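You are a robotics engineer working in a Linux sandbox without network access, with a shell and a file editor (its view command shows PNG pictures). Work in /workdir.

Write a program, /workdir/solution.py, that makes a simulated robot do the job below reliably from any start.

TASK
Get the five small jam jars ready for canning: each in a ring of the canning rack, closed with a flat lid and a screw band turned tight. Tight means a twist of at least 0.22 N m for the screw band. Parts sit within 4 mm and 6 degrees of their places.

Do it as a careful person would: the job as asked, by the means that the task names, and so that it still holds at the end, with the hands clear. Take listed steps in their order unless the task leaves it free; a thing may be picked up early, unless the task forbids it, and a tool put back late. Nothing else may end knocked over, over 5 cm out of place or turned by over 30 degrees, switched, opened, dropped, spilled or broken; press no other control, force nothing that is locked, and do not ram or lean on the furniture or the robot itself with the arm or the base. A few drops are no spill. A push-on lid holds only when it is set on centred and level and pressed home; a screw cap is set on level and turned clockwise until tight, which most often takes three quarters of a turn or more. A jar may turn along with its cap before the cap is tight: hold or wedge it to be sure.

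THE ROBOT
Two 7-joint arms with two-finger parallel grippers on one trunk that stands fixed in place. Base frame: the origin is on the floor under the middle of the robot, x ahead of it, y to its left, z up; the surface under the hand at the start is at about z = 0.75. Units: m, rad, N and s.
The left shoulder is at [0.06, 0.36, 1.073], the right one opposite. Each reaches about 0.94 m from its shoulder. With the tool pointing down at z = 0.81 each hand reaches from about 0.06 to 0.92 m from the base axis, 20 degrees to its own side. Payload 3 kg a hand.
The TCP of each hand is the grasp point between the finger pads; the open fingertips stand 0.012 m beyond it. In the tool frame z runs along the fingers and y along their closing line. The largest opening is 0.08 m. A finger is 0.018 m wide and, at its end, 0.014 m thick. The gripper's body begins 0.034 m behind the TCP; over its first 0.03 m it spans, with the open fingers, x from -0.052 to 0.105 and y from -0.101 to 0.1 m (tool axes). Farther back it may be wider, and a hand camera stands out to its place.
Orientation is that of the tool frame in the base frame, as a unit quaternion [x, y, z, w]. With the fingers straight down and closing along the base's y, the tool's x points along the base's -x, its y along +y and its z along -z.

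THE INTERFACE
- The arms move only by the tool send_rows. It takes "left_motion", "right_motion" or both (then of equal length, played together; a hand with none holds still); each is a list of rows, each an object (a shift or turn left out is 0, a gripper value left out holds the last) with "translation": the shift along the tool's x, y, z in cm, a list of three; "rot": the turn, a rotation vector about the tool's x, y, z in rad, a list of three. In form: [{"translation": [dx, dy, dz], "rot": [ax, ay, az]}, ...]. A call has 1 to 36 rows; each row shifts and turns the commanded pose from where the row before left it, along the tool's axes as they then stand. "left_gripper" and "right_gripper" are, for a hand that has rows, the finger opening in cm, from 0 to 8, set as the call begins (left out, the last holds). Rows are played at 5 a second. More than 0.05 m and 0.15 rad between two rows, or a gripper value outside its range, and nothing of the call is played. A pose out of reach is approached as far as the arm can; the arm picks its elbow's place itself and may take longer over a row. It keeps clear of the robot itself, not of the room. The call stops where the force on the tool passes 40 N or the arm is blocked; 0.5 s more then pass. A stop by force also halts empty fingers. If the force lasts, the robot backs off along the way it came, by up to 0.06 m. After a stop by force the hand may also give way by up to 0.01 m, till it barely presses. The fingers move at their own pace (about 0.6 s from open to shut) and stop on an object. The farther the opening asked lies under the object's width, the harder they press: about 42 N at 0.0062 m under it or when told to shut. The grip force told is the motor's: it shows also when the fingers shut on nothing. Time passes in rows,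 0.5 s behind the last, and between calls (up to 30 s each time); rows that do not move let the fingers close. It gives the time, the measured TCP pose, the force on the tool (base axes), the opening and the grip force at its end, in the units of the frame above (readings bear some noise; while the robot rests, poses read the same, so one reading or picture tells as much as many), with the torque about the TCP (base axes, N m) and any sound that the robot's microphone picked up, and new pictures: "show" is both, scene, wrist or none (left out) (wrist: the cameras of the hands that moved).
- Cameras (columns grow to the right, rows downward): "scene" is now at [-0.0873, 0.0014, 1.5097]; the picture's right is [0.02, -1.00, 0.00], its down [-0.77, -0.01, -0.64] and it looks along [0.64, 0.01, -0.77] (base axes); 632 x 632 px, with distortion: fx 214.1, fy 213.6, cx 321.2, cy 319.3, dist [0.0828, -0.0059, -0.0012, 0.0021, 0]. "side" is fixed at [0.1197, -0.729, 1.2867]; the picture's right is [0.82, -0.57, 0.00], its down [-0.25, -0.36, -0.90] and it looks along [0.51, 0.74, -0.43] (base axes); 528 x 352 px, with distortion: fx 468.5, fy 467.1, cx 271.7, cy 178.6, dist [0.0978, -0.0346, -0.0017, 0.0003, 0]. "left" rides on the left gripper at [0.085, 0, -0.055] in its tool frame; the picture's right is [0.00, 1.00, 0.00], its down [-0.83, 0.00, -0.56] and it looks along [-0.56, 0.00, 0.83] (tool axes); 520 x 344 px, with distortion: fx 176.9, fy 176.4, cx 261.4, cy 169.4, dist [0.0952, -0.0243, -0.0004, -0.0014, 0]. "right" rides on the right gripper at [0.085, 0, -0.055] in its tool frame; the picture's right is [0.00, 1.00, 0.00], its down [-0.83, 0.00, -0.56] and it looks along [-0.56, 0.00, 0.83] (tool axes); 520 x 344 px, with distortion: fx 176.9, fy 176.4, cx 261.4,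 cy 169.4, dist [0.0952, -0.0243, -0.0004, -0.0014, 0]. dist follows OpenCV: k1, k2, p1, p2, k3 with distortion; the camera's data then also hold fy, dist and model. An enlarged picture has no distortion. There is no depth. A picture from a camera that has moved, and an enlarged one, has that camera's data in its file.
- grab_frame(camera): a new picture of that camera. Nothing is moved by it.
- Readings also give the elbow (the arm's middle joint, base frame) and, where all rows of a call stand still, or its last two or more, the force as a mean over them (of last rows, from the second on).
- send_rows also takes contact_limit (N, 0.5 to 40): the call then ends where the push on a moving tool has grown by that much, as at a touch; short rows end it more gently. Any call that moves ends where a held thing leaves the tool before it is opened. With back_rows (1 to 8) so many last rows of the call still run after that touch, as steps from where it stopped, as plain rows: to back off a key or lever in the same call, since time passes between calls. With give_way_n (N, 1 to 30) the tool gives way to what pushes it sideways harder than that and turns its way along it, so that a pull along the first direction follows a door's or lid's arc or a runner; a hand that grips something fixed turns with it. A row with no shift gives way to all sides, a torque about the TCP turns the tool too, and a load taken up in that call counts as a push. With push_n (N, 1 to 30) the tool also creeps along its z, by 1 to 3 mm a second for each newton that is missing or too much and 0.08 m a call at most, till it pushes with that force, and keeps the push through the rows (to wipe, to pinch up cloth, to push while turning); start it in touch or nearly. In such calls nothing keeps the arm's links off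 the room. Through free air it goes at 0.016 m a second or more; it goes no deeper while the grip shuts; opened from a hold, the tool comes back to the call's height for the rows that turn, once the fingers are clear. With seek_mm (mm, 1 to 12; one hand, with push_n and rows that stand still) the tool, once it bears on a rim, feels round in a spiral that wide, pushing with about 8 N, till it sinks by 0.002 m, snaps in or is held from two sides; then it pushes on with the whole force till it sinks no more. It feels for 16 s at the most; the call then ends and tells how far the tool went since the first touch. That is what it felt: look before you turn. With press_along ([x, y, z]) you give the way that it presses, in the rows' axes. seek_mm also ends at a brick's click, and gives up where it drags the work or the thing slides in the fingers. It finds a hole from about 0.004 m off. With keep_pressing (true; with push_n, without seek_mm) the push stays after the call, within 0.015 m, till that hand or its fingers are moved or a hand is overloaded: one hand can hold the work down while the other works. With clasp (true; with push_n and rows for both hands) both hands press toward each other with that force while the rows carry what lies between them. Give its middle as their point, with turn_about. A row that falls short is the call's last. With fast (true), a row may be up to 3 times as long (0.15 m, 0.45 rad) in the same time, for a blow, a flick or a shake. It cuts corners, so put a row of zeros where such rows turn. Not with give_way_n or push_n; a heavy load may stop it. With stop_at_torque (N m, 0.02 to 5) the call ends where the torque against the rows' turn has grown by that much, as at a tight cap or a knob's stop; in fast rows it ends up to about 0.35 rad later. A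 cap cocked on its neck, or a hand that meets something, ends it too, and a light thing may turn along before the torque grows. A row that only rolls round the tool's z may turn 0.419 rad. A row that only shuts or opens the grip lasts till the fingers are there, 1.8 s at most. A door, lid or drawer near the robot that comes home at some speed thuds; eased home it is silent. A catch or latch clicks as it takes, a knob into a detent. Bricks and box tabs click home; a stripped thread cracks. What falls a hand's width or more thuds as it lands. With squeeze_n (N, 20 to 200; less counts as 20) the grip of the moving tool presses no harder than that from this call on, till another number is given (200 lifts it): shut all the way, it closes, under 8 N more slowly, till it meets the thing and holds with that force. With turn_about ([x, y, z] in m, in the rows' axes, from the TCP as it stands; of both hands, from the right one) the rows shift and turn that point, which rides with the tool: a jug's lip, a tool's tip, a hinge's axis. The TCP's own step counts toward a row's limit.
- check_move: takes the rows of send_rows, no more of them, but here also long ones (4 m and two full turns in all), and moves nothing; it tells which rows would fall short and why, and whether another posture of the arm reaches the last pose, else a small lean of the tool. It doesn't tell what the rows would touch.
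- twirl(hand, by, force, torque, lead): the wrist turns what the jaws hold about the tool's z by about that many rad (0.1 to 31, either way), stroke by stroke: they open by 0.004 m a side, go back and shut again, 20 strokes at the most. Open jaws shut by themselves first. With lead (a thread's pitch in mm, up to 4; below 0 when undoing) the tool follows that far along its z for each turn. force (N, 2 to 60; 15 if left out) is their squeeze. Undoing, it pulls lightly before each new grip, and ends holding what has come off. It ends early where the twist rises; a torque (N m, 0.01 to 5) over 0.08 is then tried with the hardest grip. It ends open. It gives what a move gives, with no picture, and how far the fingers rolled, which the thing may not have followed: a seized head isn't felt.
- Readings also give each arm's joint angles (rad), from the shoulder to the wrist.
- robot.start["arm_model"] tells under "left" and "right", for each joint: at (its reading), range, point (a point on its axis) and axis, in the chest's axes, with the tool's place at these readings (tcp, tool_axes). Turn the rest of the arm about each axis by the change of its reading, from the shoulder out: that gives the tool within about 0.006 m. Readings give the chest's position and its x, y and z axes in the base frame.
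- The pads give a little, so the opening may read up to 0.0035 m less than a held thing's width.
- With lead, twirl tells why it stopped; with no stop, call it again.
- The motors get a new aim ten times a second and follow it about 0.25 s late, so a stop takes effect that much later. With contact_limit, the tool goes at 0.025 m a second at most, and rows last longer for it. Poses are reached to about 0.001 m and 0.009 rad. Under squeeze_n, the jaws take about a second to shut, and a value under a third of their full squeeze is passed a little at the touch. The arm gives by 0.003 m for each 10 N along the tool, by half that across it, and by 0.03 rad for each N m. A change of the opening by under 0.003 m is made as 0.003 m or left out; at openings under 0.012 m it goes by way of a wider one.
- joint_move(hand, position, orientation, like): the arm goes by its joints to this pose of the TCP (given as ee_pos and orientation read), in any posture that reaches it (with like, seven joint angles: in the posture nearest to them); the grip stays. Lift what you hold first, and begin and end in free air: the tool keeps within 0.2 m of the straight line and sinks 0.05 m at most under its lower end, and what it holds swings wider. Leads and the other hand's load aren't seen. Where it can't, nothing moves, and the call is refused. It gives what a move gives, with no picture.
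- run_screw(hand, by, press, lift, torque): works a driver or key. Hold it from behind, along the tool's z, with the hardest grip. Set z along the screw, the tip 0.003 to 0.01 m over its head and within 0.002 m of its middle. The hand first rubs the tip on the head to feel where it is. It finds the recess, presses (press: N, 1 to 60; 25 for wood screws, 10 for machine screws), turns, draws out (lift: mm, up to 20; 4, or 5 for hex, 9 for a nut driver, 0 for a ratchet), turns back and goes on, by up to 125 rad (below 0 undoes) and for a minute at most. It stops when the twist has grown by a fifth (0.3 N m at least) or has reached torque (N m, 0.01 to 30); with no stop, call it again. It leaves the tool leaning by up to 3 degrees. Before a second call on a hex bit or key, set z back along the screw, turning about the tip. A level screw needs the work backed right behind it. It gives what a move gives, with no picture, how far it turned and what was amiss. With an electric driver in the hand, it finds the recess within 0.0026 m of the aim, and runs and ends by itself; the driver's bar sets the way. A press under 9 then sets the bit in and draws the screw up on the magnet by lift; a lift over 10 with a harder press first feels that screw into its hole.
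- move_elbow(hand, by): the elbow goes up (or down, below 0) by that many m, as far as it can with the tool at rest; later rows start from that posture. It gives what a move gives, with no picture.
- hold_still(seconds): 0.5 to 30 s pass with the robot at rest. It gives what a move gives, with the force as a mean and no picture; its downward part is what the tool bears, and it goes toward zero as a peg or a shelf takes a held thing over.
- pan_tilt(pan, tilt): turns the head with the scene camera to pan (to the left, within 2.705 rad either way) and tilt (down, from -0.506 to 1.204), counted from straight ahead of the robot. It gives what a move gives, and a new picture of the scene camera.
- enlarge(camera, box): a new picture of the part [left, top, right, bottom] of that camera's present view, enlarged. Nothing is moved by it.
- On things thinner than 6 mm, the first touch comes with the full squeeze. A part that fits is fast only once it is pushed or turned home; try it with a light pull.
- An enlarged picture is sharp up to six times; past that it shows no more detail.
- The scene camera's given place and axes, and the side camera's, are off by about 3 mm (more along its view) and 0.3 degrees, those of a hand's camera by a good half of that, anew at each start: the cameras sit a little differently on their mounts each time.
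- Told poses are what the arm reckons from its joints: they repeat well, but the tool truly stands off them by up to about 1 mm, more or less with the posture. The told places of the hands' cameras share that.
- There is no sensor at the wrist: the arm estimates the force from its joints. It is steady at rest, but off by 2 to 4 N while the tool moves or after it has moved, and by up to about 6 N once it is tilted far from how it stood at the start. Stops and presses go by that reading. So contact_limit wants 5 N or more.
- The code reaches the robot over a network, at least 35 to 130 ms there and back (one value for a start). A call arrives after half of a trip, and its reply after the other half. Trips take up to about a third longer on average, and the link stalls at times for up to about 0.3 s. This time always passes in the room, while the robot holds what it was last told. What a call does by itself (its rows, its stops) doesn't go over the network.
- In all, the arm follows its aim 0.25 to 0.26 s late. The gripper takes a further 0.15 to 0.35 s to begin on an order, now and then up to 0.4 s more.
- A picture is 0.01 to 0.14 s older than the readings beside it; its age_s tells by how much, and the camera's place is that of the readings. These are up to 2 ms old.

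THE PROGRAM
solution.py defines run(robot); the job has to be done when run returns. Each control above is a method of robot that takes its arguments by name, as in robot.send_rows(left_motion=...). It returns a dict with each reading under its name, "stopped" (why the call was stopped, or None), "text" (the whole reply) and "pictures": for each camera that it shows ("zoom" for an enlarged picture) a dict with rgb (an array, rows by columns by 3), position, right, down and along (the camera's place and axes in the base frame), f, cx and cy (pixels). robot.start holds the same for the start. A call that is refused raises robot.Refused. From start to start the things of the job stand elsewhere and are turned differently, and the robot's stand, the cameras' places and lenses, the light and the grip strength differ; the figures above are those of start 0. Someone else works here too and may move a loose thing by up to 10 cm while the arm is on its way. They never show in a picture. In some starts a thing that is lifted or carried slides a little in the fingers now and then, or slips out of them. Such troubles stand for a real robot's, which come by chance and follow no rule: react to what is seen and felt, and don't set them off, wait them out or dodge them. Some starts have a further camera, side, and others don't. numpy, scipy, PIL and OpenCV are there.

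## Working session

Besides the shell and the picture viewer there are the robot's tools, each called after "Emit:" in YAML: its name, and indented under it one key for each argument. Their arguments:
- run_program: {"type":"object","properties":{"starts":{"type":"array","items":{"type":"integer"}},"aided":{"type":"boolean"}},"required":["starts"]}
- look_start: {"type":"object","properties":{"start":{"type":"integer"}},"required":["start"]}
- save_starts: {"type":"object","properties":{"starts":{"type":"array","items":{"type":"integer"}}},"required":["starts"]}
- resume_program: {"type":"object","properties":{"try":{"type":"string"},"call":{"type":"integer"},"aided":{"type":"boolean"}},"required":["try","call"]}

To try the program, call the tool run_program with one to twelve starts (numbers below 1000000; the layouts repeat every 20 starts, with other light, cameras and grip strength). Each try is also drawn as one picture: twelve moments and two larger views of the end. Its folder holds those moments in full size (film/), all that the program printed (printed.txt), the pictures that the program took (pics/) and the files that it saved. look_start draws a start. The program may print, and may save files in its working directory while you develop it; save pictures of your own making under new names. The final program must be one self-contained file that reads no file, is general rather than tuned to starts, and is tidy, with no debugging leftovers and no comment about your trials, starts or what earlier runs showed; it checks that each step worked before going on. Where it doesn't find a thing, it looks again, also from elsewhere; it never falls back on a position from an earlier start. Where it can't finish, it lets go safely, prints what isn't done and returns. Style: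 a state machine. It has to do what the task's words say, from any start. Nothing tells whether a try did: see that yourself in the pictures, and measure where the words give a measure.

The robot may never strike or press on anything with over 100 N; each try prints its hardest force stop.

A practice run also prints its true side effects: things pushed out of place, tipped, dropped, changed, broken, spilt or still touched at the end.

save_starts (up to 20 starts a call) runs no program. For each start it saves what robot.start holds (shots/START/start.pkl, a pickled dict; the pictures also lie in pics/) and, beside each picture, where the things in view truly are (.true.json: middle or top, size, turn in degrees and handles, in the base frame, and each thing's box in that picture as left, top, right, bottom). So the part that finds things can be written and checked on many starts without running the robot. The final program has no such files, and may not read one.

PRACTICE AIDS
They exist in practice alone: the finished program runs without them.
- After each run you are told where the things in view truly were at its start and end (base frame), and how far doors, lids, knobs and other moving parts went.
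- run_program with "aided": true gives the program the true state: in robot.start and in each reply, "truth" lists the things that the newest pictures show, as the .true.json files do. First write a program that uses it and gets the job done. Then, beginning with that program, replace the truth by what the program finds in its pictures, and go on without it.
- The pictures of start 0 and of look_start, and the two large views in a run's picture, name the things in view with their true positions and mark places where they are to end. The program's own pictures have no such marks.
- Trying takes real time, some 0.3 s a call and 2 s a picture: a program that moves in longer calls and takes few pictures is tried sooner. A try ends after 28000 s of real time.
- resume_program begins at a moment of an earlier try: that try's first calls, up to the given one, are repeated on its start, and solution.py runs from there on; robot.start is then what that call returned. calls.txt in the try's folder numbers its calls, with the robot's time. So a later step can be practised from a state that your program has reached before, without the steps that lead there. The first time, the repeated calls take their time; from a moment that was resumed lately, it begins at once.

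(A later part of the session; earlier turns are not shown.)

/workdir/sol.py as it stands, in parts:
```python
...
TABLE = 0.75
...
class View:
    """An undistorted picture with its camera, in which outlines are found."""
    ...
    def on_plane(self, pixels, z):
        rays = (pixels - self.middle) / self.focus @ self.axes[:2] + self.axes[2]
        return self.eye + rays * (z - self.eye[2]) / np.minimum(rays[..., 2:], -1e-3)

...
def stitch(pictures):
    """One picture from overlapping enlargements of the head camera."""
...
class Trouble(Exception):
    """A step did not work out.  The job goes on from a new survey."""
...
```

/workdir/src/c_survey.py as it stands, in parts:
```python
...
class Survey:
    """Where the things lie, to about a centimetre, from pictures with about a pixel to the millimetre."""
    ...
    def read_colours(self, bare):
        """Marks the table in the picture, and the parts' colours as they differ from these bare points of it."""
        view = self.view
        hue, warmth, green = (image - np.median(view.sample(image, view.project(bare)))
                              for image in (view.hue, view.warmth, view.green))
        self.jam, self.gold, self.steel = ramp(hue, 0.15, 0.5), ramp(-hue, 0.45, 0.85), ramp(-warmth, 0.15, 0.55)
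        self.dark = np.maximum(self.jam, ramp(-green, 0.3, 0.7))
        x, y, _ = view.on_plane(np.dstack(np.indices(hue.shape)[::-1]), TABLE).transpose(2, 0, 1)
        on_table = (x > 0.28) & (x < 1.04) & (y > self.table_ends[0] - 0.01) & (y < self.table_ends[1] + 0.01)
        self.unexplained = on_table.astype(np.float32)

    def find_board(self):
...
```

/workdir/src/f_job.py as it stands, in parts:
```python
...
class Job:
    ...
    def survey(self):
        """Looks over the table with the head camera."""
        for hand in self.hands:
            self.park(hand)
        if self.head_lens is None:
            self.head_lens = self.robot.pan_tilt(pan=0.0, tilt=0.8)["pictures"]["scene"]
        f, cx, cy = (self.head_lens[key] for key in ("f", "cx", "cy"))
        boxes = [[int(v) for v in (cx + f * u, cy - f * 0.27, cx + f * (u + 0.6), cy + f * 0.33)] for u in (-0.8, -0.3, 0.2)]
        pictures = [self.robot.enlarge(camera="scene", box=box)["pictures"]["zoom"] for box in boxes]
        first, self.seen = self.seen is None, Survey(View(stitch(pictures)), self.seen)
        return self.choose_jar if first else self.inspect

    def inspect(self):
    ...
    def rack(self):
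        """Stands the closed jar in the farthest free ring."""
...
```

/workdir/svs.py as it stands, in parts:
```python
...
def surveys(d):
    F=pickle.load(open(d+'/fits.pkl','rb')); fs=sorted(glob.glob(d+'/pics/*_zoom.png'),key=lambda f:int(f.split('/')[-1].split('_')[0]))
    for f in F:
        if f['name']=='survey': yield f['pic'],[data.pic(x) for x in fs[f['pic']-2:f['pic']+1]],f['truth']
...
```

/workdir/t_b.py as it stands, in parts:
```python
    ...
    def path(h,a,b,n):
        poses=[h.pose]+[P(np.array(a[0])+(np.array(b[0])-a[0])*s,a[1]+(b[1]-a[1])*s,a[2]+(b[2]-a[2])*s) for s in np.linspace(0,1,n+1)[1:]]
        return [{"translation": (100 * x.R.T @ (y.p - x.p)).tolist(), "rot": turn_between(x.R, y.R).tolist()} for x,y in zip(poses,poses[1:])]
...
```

```bash
cd /workdir && sed -n 300,600p src/f_job.py; cat dev.py faults.py tr.sh lg.sh ts2.py svs.py
```

```text
        room, points = self.room(), hand_points(MAX_OPENING)
        return max(spots, key=lambda s: min(self.work_room(s), room.clearance(self.resting(hand, s), points), 0.012))

    def free_spot(self, hand):
        ys = (-0.22, -0.3, -0.14, -0.38) if hand is self.right else (-0.18, 0.08, -0.1, 0.0)
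        spots = [np.array([x, y, TABLE]) for x in (0.43, 0.37) for y in ys]
        return max(spots, key=lambda spot: min(self.elbow_room(spot), self.seen.off_board(spot) - 0.04, 0.015))

    def plan(self, hands, grip, pose, room, tilts=None, roll=None):
        """The best way for one of these hands to hold a part in this pose."""
        if tilts is None:
            tilts = LYING_TILTS if pose.lies else GRIP_TILTS
        base, points = Pose(pose.p, swing(UP, pose.axis)), hand_points(grip.opening)
        otherwise = (0, -1.5, 1.5)[self.missed(pose.p) % 3]
        plans = []
        for hand, tilt, spin in itertools.product(hands, tilts, steps(72 if pose.lies else 36)):
            tool = base.then(grip_in_part(grip.grip_height, spin, tilt))
            stretch = max(hand.stretch(tool), hand.stretch(tool.moved(0.06 * UP)))
            if tool.axis[2] > -0.72 or stretch > MAX_STRETCH or abs(hand.roll(tool)) > MAX_ROLL:
                continue
            gap = min(room.clearance(Pose(tool.point(back), tool.R), points) for back in (0, -0.03))
            usual = hand.sign * 45 * DEG + otherwise if roll is None else roll
            cost = (max(0, 0.012 - gap) * 150 + max(0, 0.003 - gap) * 600 + max(0, stretch - EASY_STRETCH) * 30
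                    + 0.4 * bool(tilt) + abs(tilt) + 1.5 * (tilt < -1) + 0.1 * abs(hand.roll(tool) - usual) + 0.5 * stretch)
            if gap > OVERLAP:
                plans.append(Plan(hand, grip, tool, tilt, cost))
        if not plans:
            self.misses.append(pose.p)
            raise Trouble(f"no hand gets at the {grip.name}")
        return min(plans, key=lambda plan: plan.cost)

    # ------------------------------------------------------------ moving

    def travel(self, hand, goal, opening=None):
        """Brings an empty hand to the goal, over the top of everything."""
        if points_down(goal) and points_down(hand.pose) and (hand.parked or hand.wound_up):
            self.swing_over(hand, goal)
        start, points = hand.pose, hand_points(MAX_OPENING)
        ends = [pose.moved(max(0, OVER_ALL - pose.p[2] - (points @ pose.R[2]).min()) * UP) for pose in (start, goal)]
        if norm((goal.p - start.p)[:2]) < 0.03 and norm(turn_between(start.R, goal.R)) < 0.3:
            ends = []
        hand.move(*(end for end, pose in zip(ends, (start, goal)) if end.p[2] > pose.p[2] + 0.002), goal, opening=opening)

    def swing_over(self, hand, goal):
        start, over = (hand.within_reach(pose.moved(max(0, SWING_HEIGHT - pose.p[2]) * UP)) for pose in (hand.pose, goal))
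        if hand.pose.p[2] < SWING_HEIGHT - 0.005:
            hand.move(hand.pose.moved(max(0, OVER_ALL + FINGERTIP - hand.pose.p[2]) * UP), start)
        hand.swing_to(over)

    def park(self, hand):
        if not hand.parked:
            if not points_down(hand.pose):
                self.travel(hand, hand.home)
            self.swing_over(hand, hand.home)

    def make_way_for(self, hand):
        self.park(self.right if hand is self.left else self.left)

    def carry(self, hand, goal):
        """Brings a load to the goal as low as the things on the way allow."""
        start, room = hand.pose, self.room()
        points = np.vstack([hand_points(hand.opening), hand.load.points()])
        enough = np.clip(min(room.clearance(pose, points) for pose in (start, goal)) - 0.001, 0.005, 0.012)
        lane = [None] + [np.array([0.42, y, 0]) for y in (start.p[1], goal.p[1])]
        ways = []
        for rise, via in itertools.product(np.arange(0, 0.16, 0.015), lane):
            z = max(start.p[2], goal.p[2]) + rise
            stops = [Pose(at_height(pose.p, z), pose.R) for pose in (start, goal)]
            if via is not None:
                straight = hand.way(*stops)
                stops.insert(1, Pose(at_height(via, z), straight[len(straight) // 2].R))
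            poses = [pose for a, b in zip(stops, stops[1:]) for pose in hand.way(a, b, step=0.02)]
            if max(hand.stretch(pose) for pose in poses) < MAX_STRETCH + 0.004:
                ways.append((min(room.clearance(pose, points) for pose in poses), stops))
                if ways[-1][0] > enough:
                    break
        gap, stops = max(ways, key=lambda way: way[0], default=(-1, []))
        if gap < OVERLAP:
            raise Trouble(f"there is no free way for the {hand.load.grip.name}")
        hand.move(*stops, goal, step=0.03)
        self.check_hold(hand)

    def holding_at(self, hand, p, R=None):
        """The hand's pose that stands its load upright at p, with the least turn from R or from where it is."""
        held = Pose(p, (hand.pose.R if R is None else R) @ hand.load.in_hand.R)
        return held.upright().then(hand.load.in_hand.inverse())

    def resting(self, hand, spot):
        """The hand's pose at which its load rests on this spot."""
        tilt = hand.load.tilt
        if tilt > 45 * DEG:
            return self.holding_at(hand, spot, turn(hand.sign * 90 * DEG * UP) @ turn(tilt * EYE[1]) @ DOWN)
        if tilt < -45 * DEG:
            return Pose(spot + JAR_RADIUS * UP, turn(-hand.sign * 45 * DEG * UP) @ turn((tilt + np.pi / 2) * EYE[1]) @ DOWN)
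        R = turn((hand.middle_yaw(spot) + np.clip(hand.roll(hand.pose), -2, 2)) * UP) @ turn(tilt * EYE[1]) @ DOWN
        return self.holding_at(hand, spot, R)

    # ------------------------------------------------------------ looking

    def look_at(self, hand, p, margin):
        """A picture of a wide place, from as steeply above it as the arm reaches."""
        self.make_way_for(hand)
        outward = turn(bearing(p - hand.shoulder) * UP)
        R = outward @ turn(-15 * DEG * EYE[1]) @ DOWN
        self.travel(hand, hand.within_reach(Pose(p + outward @ [-0.09, 0, 0.28] - R @ hand.camera.p, R)), MAX_OPENING)
        return hand.look([p, p + 0.04 * UP], margin)

    def approach(self, hands, thing, grip=None, tilts=None, roll=None):
        """Goes over the thing and looks, until it shows where a hand is about to take it."""
        room = self.room(thing)
        plan = self.plan(hands, grip or thing.part, thing.pose, room, tilts, roll)
        for _ in range(4):
            hand = self.back_from(plan)
            seen = find(hand.look([thing.pose.p, thing.pose.point(thing.part.height)], 0.06), thing)
            if seen.pose.quality < SEEN or (grip and (seen.part != thing.part or seen.pose.lies)):
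                self.misses.append(thing.middle)
                raise Trouble(f"the {thing.part.name} is not where it was")
            thing.part, thing.pose = seen.part, seen.pose if seen.pose.tilt > 5 * DEG else on_its_floor(seen)
            if thing.pose.lies:
                plan = self.plan(hands, thing.part, thing.pose, room)
                self.back_from(plan)
                return plan
            how = FLAT_LID if thing.part == LID and thing.pose.p[2] < BOARD + 0.008 else grip or thing.part
            before, plan = plan, self.plan([hand], how, thing.pose, room, tilts, hand.roll(plan.pose))
            if norm(plan.pose.p - before.pose.p) < 0.015 and norm(turn_between(plan.pose.R, before.pose.R)) < 12 * DEG:
                return plan
        self.misses.append(thing.middle)
        raise Trouble(f"the {thing.part.name} does not show the same twice")

    def back_from(self, plan):
        """Brings the plan's hand to where it looks at the part from."""
        back = LOOK_BACK + max(0.0, plan.grip.height - plan.grip.grip_height)
        self.make_way_for(plan.hand)
        self.travel(plan.hand, Pose(plan.pose.point(-back), plan.pose.R), plan.grip.opening)
        return plan.hand

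    def note_jar(self, seen):
        if seen.quality < SEEN:
            raise Trouble("the jar is not where it stood")
        self.jar.pose = Pose(at_height(seen.p, TABLE), EYE)

    def see_jar(self, hand, roll):
        self.travel(hand, hand.upright(self.jar.pose.point(JAR_HEIGHT + 0.05), roll), MAX_OPENING)
        view = hand.look(self.jar.pose.point(JAR_HEIGHT), 0.05)
        jar = find_standing_jar(view, self.jar)
        if wears_band(view, jar) != (self.jar.part == CLOSED_JAR):
            jar.quality = 0.0
        self.note_jar(jar)
        return jar

    def calibrate(self, hand):
        """Finds how far the hand's camera sits off its told place, from two opposite views of the jar."""
        self.make_way_for(hand)
        if hand.camera_error is not None:
            return
        (p0, R0), (p1, R1) = ((self.see_jar(hand, roll * hand.sign).p, hand.pose.R) for roll in (-90 * DEG, 90 * DEG))
        if norm(p0 - p1) > 0.014:
            raise Trouble("the jar has moved between two looks")
        self.jar.pose = Pose(at_height((p0 + p1) / 2, TABLE), EYE)
        hand.camera_error = (R0.T @ (p0 - self.jar.pose.p) + R1.T @ (p1 - self.jar.pose.p)) / 2

    def measure_load(self, hand, view, outline):
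        """Measures how the load sits between the fingers."""
        seen = find_near(view, outline, hand.pose.then(hand.load.in_hand), rises=(0.0, -0.004))
        if seen.quality < SEEN:
            raise Trouble(f"the {hand.load.grip.name} has moved in the fingers")
        hand.load.in_hand = hand.pose.inverse().then(seen)

    def hover(self, hand, outline, roll):
        """Holds the load over the jar and measures both in one picture."""
        top = self.jar.pose.point(JAR_HEIGHT)
        self.carry(hand, hand.upright(top + (0.05 + hand.load.grip.grip_height) * UP, roll))
        view = hand.look([hand.pose.point(0.005), top], 0.036)
        self.measure_load(hand, view, outline)
        self.note_jar(find_neck(view, self.jar))

    def see_band(self, hand, roll):
        """Looks at the band on the jar from above."""
        goal = hand.upright(self.jar.pose.point(CLOSED_HEIGHT + 0.035), roll)
        if norm(hand.pose.p - goal.p) < 0.06:
            hand.move(Pose(goal.p, hand.pose.R), opening=BAND.opening)
            hand.spin(roll - hand.roll(hand.pose))
        self.travel(hand, goal, BAND.opening)
        view = hand.look(self.jar.pose.point(JAR_HEIGHT), 0.05)
        band = find_near(view, band_top, self.jar.pose.moved(BAND_SEAT * UP), 0.015, (0.0, 0.005))
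        band = Pose(band.point(BAND_HEIGHT / 2) - BAND_HEIGHT / 2 * UP, EYE, band.quality)
        self.note_jar(band)
        return band

    def see_rack(self, hand):
        middle = at_height(self.seen.rack.p, BOARD)
        guesses = [Pose(middle, turn(a * DEG * UP) @ self.seen.rack.R) for a in (-2, 0, 2)]
        rack = self.look_at(hand, middle, 0.125).locate(rack_plate, guesses, 0.02, SWIVELLED)
        if rack.quality < SEEN:
            raise Trouble("the rack is not where it was")
        return rack

    # ------------------------------------------------------------ taking and putting

    def close_on(self, hand, grip, thing, tool):
        """Comes down along the tool and shuts the fingers on the thing."""
        above = Pose(tool.point(-FINGERTIP - 0.01 - max(0.0, grip.height - grip.grip_height)), tool.R)
        hand.move(above, opening=grip.opening, step=0.03)
        hand.settle(above, 0.0015)
        if hand.feel(tool, 0.003, step=0.005) > 0.003:
            self.misses.append(thing.middle)
            raise Trouble(f"the fingers met something at the {grip.name}")
        hand.settle(tool, 0.001)
        hand.grip(0)
        if not hand.holds(grip):
            self.misses.append(thing.middle)
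            raise Trouble(f"the fingers did not shut on the {grip.name}")
        hand.load = Load(thing, grip, hand.pose.inverse().then(thing.pose), hand.pose)
        hand.load.in_hand.p[1] = 0.0

    def take(self, plan, thing):
        hand = plan.hand
        self.close_on(hand, plan.grip, thing, plan.pose)
        self.seen.things = [other for other in self.seen.things if other is not thing]
        hand.move(hand.pose.moved(0.025 * UP), step=0.015)
        self.check_hold(hand)

    def check_hold(self, hand):
        if not hand.loaded:
            raise Trouble(f"the {hand.load.grip.name} has slipped out")

    def set_down(self, hand, spot):
        """Puts the load on this spot of the table.  A jar held from the side is turned upright on the way."""
        load, goal = hand.load, self.resting(hand, spot)
        if load.tilt > 45 * DEG:
            self.carry(hand, Pose(spot + 0.1 * UP, DOWN))
            hand.move(Pose(hand.pose.p, goal.R), goal.moved(0.02 * UP), step=0.025)
        else:
            self.carry(hand, goal.moved(0.02 * UP))
        load.refuge = goal
        hand.feel(goal.moved(-0.006 * UP), 0.009, 6, 0.003)
        self.check_hold(hand)
        self.release(hand)
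        load.thing.pose, load.thing.stands = Pose(spot, EYE), load.tilt > -45 * DEG
        self.seen.things.append(load.thing)
        hand.move(Pose(hand.pose.point(-0.05), hand.pose.R))

    def release(self, hand):
        hand.grip(hand.load.grip.opening)
        hand.load = None

    # ------------------------------------------------------------ screwing

    def stroke(self, hand, angle):
        """Turns the held band clockwise about its own axis, pressing it on, and lets go."""
        held, count = hand.load.in_hand, int(angle / 0.135) + 1
        rows = [{"rot": (-held.axis * angle / count).tolist()}] * count
        hand.send(rows, push_n=SCREW_PUSH, turn_about=held.point(BAND_HEIGHT / 2).tolist())
        hand.send([{"translation": [0, 0, -100 * GIVE * SCREW_PUSH]}])
        self.release(hand)

    def twist(self, top, side):
        """Turns the band in small steps against the other hand, until that hand bears the twist."""
        def torque():
            self.readings.update(self.robot.hold_still(seconds=0.5))
            return -side.reading("torque")[2]

        start = top.pose
        for _ in range(4):
            free = torque()
            side.grip(0)
            if not side.holds(OPEN_JAR):
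                raise Trouble("the left hand does not hold the jar")
            for _ in range(22):
                top.spin(-2.5 * DEG)
                loaded = torque()
                if loaded - free > TWIST:
                    break
            self.check_hold(top)
            side.grip(MAX_OPENING)
            if loaded - max(free, torque()) > 0.9 * TWIST:
                return True
            top.move(start)
        return False


def run(robot):
    Job(robot).run()


# ---- development only
import pickle as _pk, time as _time, traceback as _tb
np.set_printoptions(precision=1, suppress=True, linewidth=220)
_D = dict(truth=None, n=0, pic=-1, fits=[], t=0, count={}, state='')
def _mm(v): return np.array2string(np.array(v) * 1000, precision=1, separator=',').replace(' ', '')
class _Spy:
    def __init__(s, robot): s._r = robot; s.start = robot.start; s.Refused = robot.Refused
    def __getattr__(s, name):
        def call(**kw):
            _D['n'] += 1
            r = getattr(s._r, name)(**kw)
            if r.get('truth'): _D['truth'] = r['truth']
            if 'time_s' in r: _D['t'] = r['time_s']
            if name == 'enlarge': _D['pic'] += 1
            snd = [l[:90] for l in r['text'].split('\n') if 'sound' in l.lower() or 'heard' in l.lower() or 'out of reach' in l]
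            snd += [f'{k}={r[k]}' for k in r if k not in s.start and k not in ('truth', 'stopped', 'text', 'pictures') and 'allow a turn' not in k and 'mean force' not in k]
            if name == 'hold_still': print(f"    #{_D['n']} still Tl{r['left_torque'][2]} Tr{r['right_torque'][2]} Fr{r['right_contact_force']} w{r['right_gripper_width']*1000:.1f} g{r['right_gripper_force']}", *snd)
            if name == 'joint_move': print(f"    #{_D['n']} t{r['time_s']:.0f} joint_move {kw['hand']} p{_mm(r[kw['hand']+'_ee_pos'])} q{r[kw['hand']+'_joint angles'][2]:.1f}", r['stopped'] or '', *snd)
            if name == 'send_rows':
                for h in ('left', 'right'):
                    if h + '_motion' in kw:
                        o = ' '.join(f"{k.split('_')[-1] if 'gripper' in k else k}={v:.1f}" for k, v in kw.items() if not k.endswith('motion') and k != 'turn_about')
                        st = (r['stopped'] or '').replace('the force on the tool changed by as much as was asked', 'TOUCH').replace("; the commanded pose now lies on the row's line", '')
                        print(f"    #{_D['n']} t{r['time_s']:.0f} {h[0]} n{len(kw[h+'_motion'])} {o} p{_mm(r[h+'_ee_pos'])} F{r[h+'_contact_force']} w{r[h+'_gripper_width']*1000:.1f} q{r[h+'_joint angles'][2]:.1f},{r[h+'_joint angles'][6]:.1f}", st, *snd)
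            return r
        return call
def _wrap_state(name):
    f = getattr(Job, name)
    def g(self):
        print(f"== {name} #{_D['n']} t{_D['t']:.0f}"); _D['state'] = name; _D['count'][name] = _D['count'].get(name, 0) + 1
        try: return f(self)
        except Exception as e:
            if not isinstance(e, Trouble): print(_tb.format_exc())
            raise
    setattr(Job, name, g)
for _n in ('survey', 'inspect', 'fetch_jar', 'take_lid', 'put_lid', 'check_lid', 'take_band', 'hand_over', 'put_band', 'screw', 'tighten', 'rack', 'finish', 'search', 'recover', 'turn_over'):
    if hasattr(Job, _n): _wrap_state(_n)
_fits = View.fits
_keys = dict(jar_mouth=('jar', .037), jar_side=('jar', .037), jar_neck=('jar', .037), closed_side=('jar', .037), lidded_top=('jar', .037), closed_top=('band', .070), lid_top=('lid', .002), band_top=('band', .0075), rack_plate=('rack', .012), band_bottom=('band', .0075), lid_bottom=('lid', .002))
def _fits2(self, outline, guesses, span, freedom, keep):
    rs = _fits(self, outline, guesses, span, freedom, keep); r = best(rs); nm = outline.__name__
    if self.rgb.shape[1] < 1000 and nm in _keys and _D['state'] != 'search':
        key, h = _keys[nm]; e = ''
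        tt = [t for t in _D['truth'] or [] if key in t['name']]
        if tt:
            t = min(tt, key=lambda t: norm(r.point(h) - t['centre'])); e = f"err {_mm(r.point(h) - t['centre'])} tt{t['tilt']}"
        print(f"  fit pic{_D['pic']} {nm} q{r.quality:.2f} p{_mm(r.p)} tilt{r.tilt / DEG:.1f} {e}")
        _D['fits'].append(dict(pic=_D['pic'], eye=self.eye, name=nm, guess=(guesses[0].p, guesses[0].R), res=(r.p, r.R, r.quality), truth=_D['truth']))
    return rs
View.fits = _fits2
def _things(self): return [f"{n}:" + ' '.join(f"({x.pose.p[0]*100:.0f},{x.pose.p[1]*100:.0f} q{x.pose.quality*100:.0f})" for x in self.all(p)) for n, p in (('C', CLOSED_JAR), ('L', LIDDED_JAR), ('O', OPEN_JAR), ('B', BAND), ('l', LID)) if self.all(p)]
_add = Survey.add
def _add2(self, view):
    _add(self, view); print(f"  add pic{_D['pic']}", *_things(self)); _D['fits'].append(dict(pic=_D['pic'], name='add', eye=view.eye, truth=_D['truth']))
Survey.add = _add2
_sv = Survey.__init__
def _survey(self, *a, **k):
    _sv(self, *a, **k)
    print(f"  survey pic{_D['pic']} rack{_mm(self.rack.p[:2])} q{self.rack.quality:.2f} racked{len(self.racked)}", *_things(self))
    _D['fits'].append(dict(pic=_D['pic'], name='survey', truth=_D['truth']))
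Survey.__init__ = _survey
_plan = Job.plan
def _plan2(self, hands, part, *a, **k):
    p = _plan(self, hands, part, *a, **k); print(f"  plan {part.name} {p.hand.side} tilt{p.tilt/DEG:.0f} roll{p.hand.roll(p.pose)/DEG:.0f} cost{p.cost:.2f} stretch{p.hand.stretch(p.pose):.3f}"); return p
Job.plan = _plan2
_ih = Job.measure_load
def _ih2(self, hand, *a, **k):
    b = hand.load.in_hand; _ih(self, hand, *a, **k); c = hand.load.in_hand
    print(f"  inhand {hand.load.grip.name} p{_mm(c.p)} was{_mm(b.p)} tilt{(c.axis - b.axis) / DEG}")
Job.measure_load = _ih2
_cal = Job.calibrate
def _cal2(self, hand):
    new = hand.camera_error is None; _cal(self, hand)
    if new: print('  calib', hand.side, _mm(hand.camera_error))
Job.calibrate = _cal2
MAX_TROUBLES = 8
def run(robot):
    t0 = _time.time()
    try: Job(_Spy(robot)).run()
    except Exception: print(_tb.format_exc())
    _pk.dump(_D['fits'], open('fits.pkl', 'wb'))
    print('end', _D['n'], _D['t'], round(_time.time() - t0)); print('\n' * 4000)


# ---- development only: drops made on purpose
FAULTS = {('put_lid', 1): 0.5, ('put_band', 1): 0.55, ('fetch_jar', 2): 0.5, ('tighten', 2): 1.0, ('put_lid', 4): 1.0, ('put_band', 4): 1.0, ('rack', 4): 0.85}
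MAX_TROUBLES = 16
_N = {}
def _drop(hand):
    print('  DROP', hand.load.grip.name, _mm(hand.pose.p)); _send(hand, [{}], 0.08); _send(hand, [{}, {}], 0.0)
_carry, _send, _check = Job.carry, Hand.send, Job.check_hold
def _carry2(self, hand, goal):
    st = _D['state']
    if st != 'tighten':
        _N[st] = _N.get(st, 0) + 1; _D['drop'] = FAULTS.get((st, _N[st]))
    return _carry(self, hand, goal)
def _send2(self, rows, opening=None, **k):
    f = _D.pop('drop', None)
    if f is None: return _send(self, rows, opening, **k)
    _send(self, rows[:max(1, int(len(rows) * f))]); _drop(self); return 'dropped on purpose'
def _check2(self, hand):
    key = ('tighten', _D['count'].get('tighten'))
    if _D['state'] == 'tighten' and FAULTS.pop(key, None): _drop(hand)
    return _check(self, hand)
Job.carry, Hand.send, Job.check_hold = _carry2, _send2, _check2
#!/bin/sh
# tr.sh RUN: troubles with the state they came in
for d in /workdir/runs/$1_start*; do echo "${d##*start}:"; grep -E '^(==|Trouble|Trace|end|All|Not)' $d/printed.txt | awk '/^==/{if($2!="recover"){s=$2 $3}; if($2=="rack")n++; if($2=="search"||$2=="hand_over"||$2=="turn_over")print "  "n+0, $2 $3; next} /^Trouble/{print "  "n+0, s, substr($0,10,110); next} {print "  "substr($0,1,40)}'; done
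#!/bin/sh
# lg.sh RUN START [from-pattern] [n]: log lines
f=$(ls -d /workdir/runs/$1_start$2)/printed.txt
if [ -n "$3" ]; then grep -v '^$' $f | grep -m1 -A${4:-30} -- "$3" | sed -E "s/ +(left|right)_mean force.*//; s/ +(left|right) joints allow[^]]*]//" | cut -c1-${5:-210}; else grep -E '^(==|Trouble|Trace|end|All|Not)' $f | cut -c1-150 | awk '/^==/{printf "%s%s ",substr($2,1,5),$3;next}{print "\n  "$0}'; fi
from svs import *
def check(s,T):
    C=lambda n:[np.array(t['centre']) for t in T if n in t['name']]
    jars,lids,bands,rack=C('jar'),C('lid'),C('band'),C('rack')[0]
    on=lambda p,L:any(norm(p-q)<0.045 for q in L)
    want=dict(C=[],L=[],O=[],B=[b for b in bands if not on(b,jars)],l=[l for l in lids if not on(l,jars)],R=[])
    for j in jars: want['R' if on(j,bands) and abs(norm((j-rack)[:2])-0.074)<0.005 and j[2]<0.805 else 'C' if on(j,bands) else 'L' if on(j,lids) else 'O'].append(j)
    got=dict(R=[p+0.037*UP for p in s.racked],**{n:[t.middle for t in s.all(p)] for n,p in (('C', CLOSED_JAR), ('L', LIDDED_JAR), ('O', OPEN_JAR), ('B', BAND), ('l', LID))})
    out=[]
    for n in want:
        out+=[f'miss {n}{p.round(2)}' for p in want[n] if not any(norm((p-q)[:2])<0.03 for q in got[n])]
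        out+=[f'false {n}{p.round(2)}' for p in got[n] if not any(norm((p-q)[:2])<0.03 for q in want[n])]
    return out
if __name__=='__main__':
  for d in sys.argv[1:]:
    known=None; ok=0
    for k,P,T in surveys(d):
        s=Survey(View(stitch(P)),known); known=s; o=check(s,T)
        if o: print(d[5:],k,'rackq%.2f'%s.rack.quality,*o)
        else: ok+=1
    print(d,'ok',ok)
from sol import *
import data,glob,pickle,sys
def surveys(d):
    F=pickle.load(open(d+'/fits.pkl','rb')); fs=sorted(glob.glob(d+'/pics/*_zoom.png'),key=lambda f:int(f.split('/')[-1].split('_')[0]))
    for f in F:
        if f['name']=='survey': yield f['pic'],[data.pic(x) for x in fs[f['pic']-2:f['pic']+1]],f['truth']
def zoom(d,k):
    fs=sorted(glob.glob(d+'/pics/*_zoom.png'),key=lambda f:int(f.split('/')[-1].split('_')[0])); return data.pic(fs[k])
```

```bash
cd /workdir && cat data.py ov.py | head -80; cat > /tmp/a.py <<'E'
import sys; sys.path.insert(0,'/workdir')
from svs import *
import cv2
ims=[]
for d in ['runs/016_start81','runs/016_start91']:
    for k,P,T in surveys(d):
        ims.append(stitch(P)['rgb']); break
cv2.imwrite('v/a.png', np.vstack(ims)[...,::-1])
E
python3 /tmp/a.py
```

```text
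import json,glob,cv2,numpy as np
from scipy.spatial.transform import Rotation as Rot
def load(d):
    M=json.load(open(d+'/meta.json')); fs=sorted(glob.glob(d+'/pics/*_zoom.png'))
    assert len(fs)==len(M['meta']),(d,len(fs),len(M['meta']))
    for m,f in zip(M['meta'],fs):
        c=json.load(open(f[:-3]+'json')); c={k:(np.array(v) if isinstance(v,list) else v) for k,v in c.items()}
        c['rgb']=cv2.imread(f)[...,::-1].copy(); m['pic']=c; m['file']=f; m['run']=d
    return M
def grid(ims,cols,out='v/a.png',scale=1):
    if scale!=1: ims=[cv2.resize(i,None,fx=scale,fy=scale,interpolation=cv2.INTER_AREA if scale<1 else cv2.INTER_CUBIC) for i in ims]
    h=max(i.shape[0] for i in ims); w=max(i.shape[1] for i in ims); rows=(len(ims)+cols-1)//cols
    M=np.zeros((rows*h,cols*w,3),np.uint8)
    for k,i in enumerate(ims):
        if i.ndim==2: i=np.dstack([i]*3)
        M[(k//cols)*h:(k//cols)*h+i.shape[0],(k%cols)*w:(k%cols)*w+i.shape[1]]=i
    cv2.imwrite(out,M[...,::-1])
def proj(c,P):
    D=np.asarray(P)-c['position']; z=D@c['along']
    return np.stack([c['cx']+c['f']*(D@c['right'])/z,c['cy']+c['f']*(D@c['down'])/z],-1)
def pic(f):
    c=json.load(open(f[:-3]+'json')); c={k:(np.array(v) if isinstance(v,list) else v) for k,v in c.items()}
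    c['rgb']=cv2.imread(f)[...,::-1].copy(); return c
def rect(c,o,ex,ey,hx,hy,res,tick=0.01,gain=1):
    X,Y=np.meshgrid(np.arange(-hx,hx,res),np.arange(-hy,hy,res))
    uv=proj(c,np.array(o)+X[...,None]*np.array(ex)+Y[...,None]*np.array(ey)).astype(np.float32)
    im=cv2.remap(c['rgb'],uv[...,0],uv[...,1],cv2.INTER_CUBIC); im=np.clip(im*float(gain),0,255).astype(np.uint8)
    for x in np.arange(-0.2,0.2,tick):
        for y in np.arange(-0.2,0.2,tick):
            cv2.drawMarker(im,(int(round((x+hx)/res)),int(round((y+hy)/res))),(0,255,0) if abs(x)+abs(y)>1e-6 else (0,255,255),cv2.MARKER_CROSS,5)
    return im
from svs import *
import pickle
def fits(d): return pickle.load(open(d+'/fits.pkl','rb'))
def viewof(d,f):
    p=zoom(d,f['pic']); return View(p,f['eye']-p['position'])
def overlay(v,items,scale=2,crop=None):
    im=cv2.resize(np.clip(v.rgb*1.3,0,255).astype(np.uint8),None,fx=scale,fy=scale,interpolation=cv2.INTER_CUBIC)
    allp=[]
    for outline,pose,col in items:
        px=v.curves(outline,pose)[1]; allp.append(px)
        for q in px: cv2.circle(im,tuple(int(round((c+0.5)*scale*4-2)) for c in q),3,col,-1,cv2.LINE_AA,2)
    if crop:
        c=(np.vstack(allp).mean(0)*scale).astype(int); x0=int(np.clip(c[0]-crop,0,max(0,im.shape[1]-2*crop))); y0=int(np.clip(c[1]-crop,0,max(0,im.shape[0]-2*crop))); im=im[y0:y0+2*crop,x0:x0+2*crop]
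    return im[ WARN:0@0.700] global loadsave.cpp:1063 imwrite_ Unsupported depth image for selected encoder is fallbacked to CV_8U.
```

View /workdir/v/a.png

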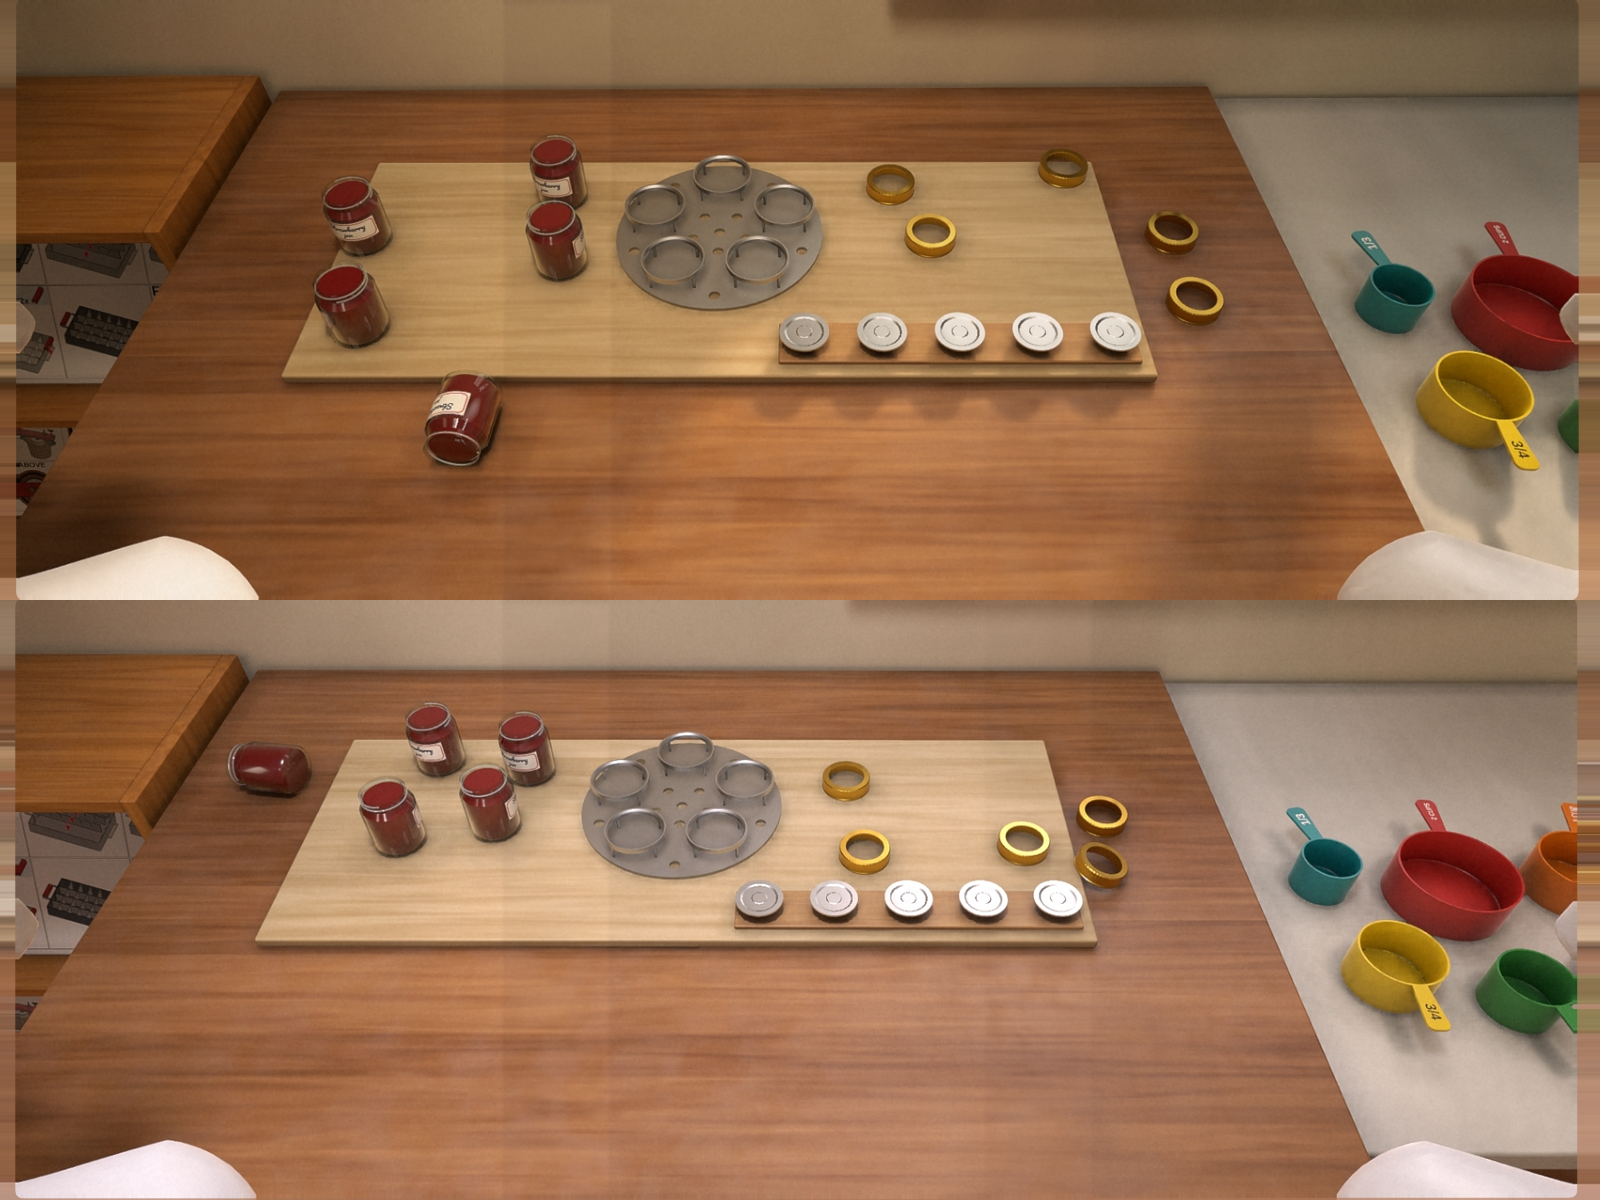

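```bash
cd /workdir && cat > /tmp/a.py <<'E'
import sys; sys.path.insert(0,'/workdir')
from svs import *
for d in ['runs/016_start81','runs/016_start91']:
    for k,P,T in surveys(d):
        v=View(stitch(P))
        for px in [(15,565),(165,535),(260,595),(1425,530),(1340,595),(1580,570),(30,320),(1565,310),(800,598)]:
            print(px, v.on_plane(np.array(px,float),TABLE).round(3))
        break
E
python3 /tmp/a.py
```

```text
(15, 565) [0.319 0.652 0.75 ]
(165, 535) [0.347 0.54  0.75 ]
(260, 595) [0.293 0.439 0.75 ]
(1425, 530) [ 0.353 -0.532  0.75 ]
(1340, 595) [ 0.294 -0.438  0.75 ]
(1580, 570) [ 0.316 -0.645  0.75 ]
(30, 320) [0.59  0.786 0.75 ]
(1565, 310) [ 0.605 -0.786  0.75 ]
(800, 598) [0.291 0.001 0.75 ]
(15, 565) [0.322 0.653 0.75 ]
(165, 535) [0.349 0.54  0.75 ]
(260, 595) [0.295 0.439 0.75 ]
(1425, 530) [ 0.355 -0.533  0.75 ]
(1340, 595) [ 0.296 -0.439  0.75 ]
(1580, 570) [ 0.318 -0.646  0.75 ]
(30, 320) [0.593 0.786 0.75 ]
(1565, 310) [ 0.607 -0.788  0.75 ]
(800, 598) [0.293 0.    0.75 ]
```

```bash
cd /workdir && python3 - <<'E'
import re
p='src/c_survey.py'; s=open(p).read()
s=s.replace("""        self.unexplained = on_table.astype(np.float32)
""","""        behind_arms = (x < 0.38) & (abs(y) > 0.4)
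        self.unexplained = (on_table & ~behind_arms).astype(np.float32)
""")
open(p,'w').write(s)
p='src/f_job.py'; s=open(p).read()
s=s.replace("""        first, self.seen = self.seen is None, Survey(View(stitch(pictures)), self.seen)
        return self.choose_jar if first else self.inspect
""","""        seen = Survey(View(stitch(pictures)), self.seen)
        if seen.rack.quality < 0.15:
            raise Trouble("the rack does not show")
        first, self.seen = self.seen is None, seen
        return self.choose_jar if first else self.inspect
""")
open(p,'w').write(s)
E
./build.sh "dev.py faults.py"; python3 ts2.py runs/016_start81 runs/016_start91 runs/014_start72 runs/014_start70 runs/013_start61; grep -h "survey pic" runs/01[345]*/printed.txt | sed -E 's/.*\] q([0-9.]+) racked([0-9]).*/\1 \2/' | sort | head -20
```

```text
runs/016_start81 ok 16
runs/016_start91 ok 16
014_start72 99 rackq0.24 miss C[ 0.79 -0.09  0.81] miss C[ 1.01 -0.18  0.78] false O[ 0.78 -0.08  0.81]
014_start72 107 rackq0.30 miss C[ 0.78 -0.09  0.81] miss C[ 1.02 -0.08  0.78] miss C[ 1.01 -0.18  0.78] false O[ 0.78 -0.08  0.81]
014_start72 115 rackq0.36 miss C[ 0.78 -0.09  0.81] miss C[ 0.95 -0.14  0.78] miss C[ 1.02 -0.08  0.78] miss C[ 1.01 -0.18  0.78] false O[ 0.78 -0.07  0.81] false O[ 0.94 -0.14  0.78]
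runs/014_start72 ok 8
runs/014_start70 ok 8
runs/013_start61 ok 8
0.25 0
0.26 0
0.27 0
0.29 4
0.30 4
0.30 4
0.30 4
0.30 5
0.31 4
0.31 5
0.32 5
0.33 3
0.33 3
0.34 3
0.34 3
0.35 0
0.35 0
0.35 4
0.35 4
0.36 0
```

Emit:
run_program:
  starts: [81,91,82,88]
  aided: true

```text
start 81: the program ran to its end; ended at 852 s after 460 calls; force stops 0; side effects: none; picture: runs/017_start81/film.png
truly, at the start (base frame, m): canning rack middle [0.705, 0.086, 0.774], turned -90.0 degrees; small jam jar middle [0.766, 0.266, 0.799], turned -115.0 degrees; flat lid middle [0.548, -0.005, 0.781], turned -90.0 degrees; small jam jar middle [0.572, 0.435, 0.799], turned -175.0 degrees; flat lid middle [0.547, -0.08, 0.781], turned -90.0 degrees; small jam jar middle [0.698, 0.468, 0.799], turned -93.0 degrees; flat lid middle [0.547, -0.155, 0.781], turned -90.0 degrees; small jam jar middle [0.661, 0.25, 0.799], turned 23.0 degrees; flat lid middle [0.546, -0.23, 0.781], turned -90.0 degrees; small jam jar middle [0.449, 0.304, 0.778], turned 87.0 degrees; flat lid middle [0.546, -0.305, 0.781], turned -90.0 degrees; screw band middle [0.779, -0.104, 0.769], turned -90.0 degrees; screw band middle [0.806, -0.305, 0.769], turned -3.0 degrees; screw band middle [0.609, -0.406, 0.757], turned -52.0 degrees; screw band middle [0.695, -0.142, 0.769], turned -84.0 degrees; screw band middle [0.71, -0.409, 0.757], turned -61.0 degrees
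truly, at the end (base frame, m): canning rack middle [0.705, 0.086, 0.774], turned -90.0 degrees; small jam jar middle [0.766, 0.266, 0.799], turned -115.0 degrees; flat lid middle [0.496, -0.002, 0.76], turned -109.0 degrees; small jam jar middle [0.572, 0.435, 0.799], turned -175.0 degrees; flat lid middle [0.425, -0.097, 0.824], turned -24.0 degrees; small jam jar middle [0.698, 0.468, 0.799], turned -93.0 degrees; flat lid middle [0.424, -0.096, 0.828], turned -25.0 degrees; small jam jar middle [0.661, 0.25, 0.799], turned 23.0 degrees; flat lid middle [0.54, -0.236, 0.781], turned -90.0 degrees; small jam jar middle [0.424, -0.096, 0.787], turned -80.0 degrees; flat lid middle [0.546, -0.305, 0.781], turned -90.0 degrees; screw band middle [0.779, -0.104, 0.769], turned -90.0 degrees; screw band middle [0.806, -0.305, 0.769], turned -3.0 degrees; screw band middle [0.447, -0.279, 0.757], turned 84.0 degrees; screw band middle [0.424, -0.096, 0.825], turned 116.0 degrees; screw band middle [0.71, -0.409, 0.757], turned -61.0 degrees

start 91: the program ran to its end; ended at 984 s after 570 calls; force stops 0; side effects: none; picture: runs/017_start91/film.png
truly, at the start (base frame, m): canning rack middle [0.755, 0.131, 0.774], turned -90.0 degrees; small jam jar middle [0.815, 0.311, 0.799], turned -115.0 degrees; flat lid middle [0.598, 0.039, 0.781], turned -90.0 degrees; small jam jar middle [0.832, 0.42, 0.799], turned -119.0 degrees; flat lid middle [0.598, -0.036, 0.781], turned -90.0 degrees; small jam jar middle [0.807, 0.611, 0.777], turned 172.0 degrees; flat lid middle [0.598, -0.111, 0.781], turned -90.0 degrees; small jam jar middle [0.723, 0.333, 0.799], turned 26.0 degrees; flat lid middle [0.598, -0.186, 0.781], turned -90.0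 degrees; small jam jar middle [0.7, 0.432, 0.799], turned 47.0 degrees; flat lid middle [0.598, -0.261, 0.781], turned -90.0 degrees; screw band middle [0.794, -0.055, 0.769], turned -2.0 degrees; screw band middle [0.747, -0.342, 0.757], turned -115.0 degrees; screw band middle [0.664, -0.322, 0.764], turned 93.0 degrees; screw band middle [0.678, -0.071, 0.769], turned 30.0 degrees; screw band middle [0.691, -0.243, 0.769], turned -44.0 degrees
truly, at the end (base frame, m): canning rack middle [0.755, 0.131, 0.774], turned -90.0 degrees; small jam jar middle [0.779, 0.061, 0.803], turned -167.0 degrees; flat lid middle [0.778, 0.061, 0.84], turned -92.0 degrees; small jam jar middle [0.832, 0.42, 0.799], turned -119.0 degrees; flat lid middle [0.83, 0.131, 0.84], turned 82.0 degrees; small jam jar middle [0.807, 0.611, 0.777], turned 172.0 degrees; flat lid middle [0.409, -0.054, 0.826], turned -73.0 degrees; small jam jar middle [0.83, 0.132, 0.803], turned 140.0 degrees; flat lid middle [0.598, -0.186, 0.781], turned -90.0 degrees; small jam jar middle [0.409, -0.047, 0.787], turned -9.0 degrees; flat lid middle [0.598, -0.261, 0.781], turned -90.0 degrees; screw band middle [0.794, -0.055, 0.769], turned -2.0 degrees; screw band middle [0.747, -0.342, 0.757], turned -115.0 degrees; screw band middle [0.664, -0.322, 0.764], turned 93.0 degrees; screw band middle [0.83, 0.132, 0.836], turned 35.0 degrees; screw band middle [0.779, 0.061, 0.836], turned 42.0 degrees

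start 82: the program ran to its end; ended at 1084 s after 592 calls; force stops 0; side effects: none; picture: runs/017_start82/film.png
truly, at the start (base frame, m): canning rack middle [0.705, 0.081, 0.774], turned -90.0 degrees; small jam jar middle [0.788, 0.245, 0.799], turned 81.0 degrees; flat lid middle [0.548, -0.011, 0.781], turned -90.0 degrees; small jam jar middle [0.616, 0.552, 0.777], turned -178.0 degrees; flat lid middle [0.548, -0.086, 0.781], turned -90.0 degrees; small jam jar middle [0.745, 0.56, 0.777], turned -7.0 degrees; flat lid middle [0.548, -0.161, 0.781], turned -90.0 degrees; small jam jar middle [0.606, 0.263, 0.799], turned 45.0 degrees; flat lid middle [0.548, -0.236, 0.781], turned -90.0 degrees; small jam jar middle [0.552, 0.356, 0.799], turned -51.0 degrees; flat lid middle [0.548, -0.311, 0.781], turned -90.0 degrees; screw band middle [0.776, -0.151, 0.769], turned 28.0 degrees; screw band middle [0.773, -0.293, 0.769], turned 76.0 degrees; screw band middle [0.747, -0.386, 0.757], turned -17.0 degrees; screw band middle [0.668, -0.083, 0.769], turned 162.0 degrees; screw band middle [0.636, -0.214, 0.769], turned -118.0 degrees
truly, at the end (base frame, m): canning rack middle [0.705, 0.081, 0.774], turned -90.0 degrees; small jam jar middle [0.411, -0.05, 0.787], turned 43.0 degrees; flat lid middle [0.728, 0.15, 0.84], turned 70.0 degrees; small jam jar middle [0.616, 0.552, 0.777], turned -178.0 degrees; flat lid middle [0.78, 0.081, 0.84], turned 72.0 degrees; small jam jar middle [0.745, 0.56, 0.777], turned -7.0 degrees; flat lid middle [0.411, -0.049, 0.824], turned -69.0 degrees; small jam jar middle [0.78, 0.081, 0.803], turned 156.0 degrees; flat lid middle [0.548, -0.236, 0.781], turned -90.0 degrees; small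 jam jar middle [0.728, 0.15, 0.803], turned 46.0 degrees; flat lid middle [0.548, -0.311, 0.781], turned -90.0 degrees; screw band middle [0.411, -0.05, 0.827], turned -131.0 degrees; screw band middle [0.773, -0.293, 0.769], turned 76.0 degrees; screw band middle [0.747, -0.386, 0.757], turned -17.0 degrees; screw band middle [0.78, 0.081, 0.836], turned 103.0 degrees; screw band middle [0.728, 0.15, 0.836], turned 158.0 degrees

start 88: the program ran to its end; ended at 1368 s after 666 calls; force stops 0; side effects: none; picture: runs/017_start88/film.png
truly, at the start (base frame, m): canning rack middle [0.811, 0.088, 0.774], turned -92.0 degrees; small jam jar middle [0.824, 0.29, 0.799], turned 45.0 degrees; flat lid middle [0.652, 0.001, 0.781], turned -92.0 degrees; small jam jar middle [0.715, 0.5, 0.799], turned -71.0 degrees; flat lid middle [0.65, -0.074, 0.781], turned -92.0 degrees; small jam jar middle [0.9, 0.389, 0.799], turned 71.0 degrees; flat lid middle [0.648, -0.149, 0.781], turned -92.0 degrees; small jam jar middle [0.707, 0.28, 0.799], turned 16.0 degrees; flat lid middle [0.645, -0.224, 0.781], turned -92.0 degrees; small jam jar middle [0.682, 0.416, 0.799], turned 66.0 degrees; flat lid middle [0.643, -0.299, 0.781], turned -92.0 degrees; screw band middle [0.839, -0.128, 0.769], turned -90.0 degrees; screw band middle [0.8, -0.327, 0.769], turned 15.0 degrees; screw band middle [0.691, -0.401, 0.757], turned -56.0 degrees; screw band middle [0.732, -0.135, 0.769], turned -115.0 degrees; screw band middle [0.897, -0.221, 0.769], turned 63.0 degrees
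truly, at the end (base frame, m): canning rack middle [0.811, 0.088, 0.774], turned -92.0 degrees; small jam jar middle [0.411, -0.049, 0.787], turned -37.0 degrees; flat lid middle [0.316, -0.144, 0.777], turned 134.0 degrees; small jam jar middle [0.715, 0.5, 0.799], turned -71.0 degrees; flat lid middle [0.405, 0.045, 0.824], turned 56.0 degrees; small jam jar middle [0.9, 0.389, 0.799], turned 71.0 degrees; flat lid middle [0.411, -0.049, 0.824], turned -107.0 degrees; small jam jar middle [0.343, -0.118, 0.777], turned 134.0 degrees; flat lid middle [0.645, -0.224, 0.781], turned -92.0 degrees; small jam jar middle [0.405, 0.046, 0.787], turned 134.0 degrees; flat lid middle [0.643, -0.299, 0.781], turned -92.0 degrees; screw band middle [0.411, -0.049, 0.827], turned 127.0 degrees; screw band middle [0.8, -0.327, 0.769], turned 15.0 degrees; screw band middle [0.405, 0.046, 0.82], turned -127.0 degrees; screw band middle [0.318, -0.141, 0.777], turned -46.0 degrees; screw band middle [0.897, -0.221, 0.769], turned 63.0 degrees
```

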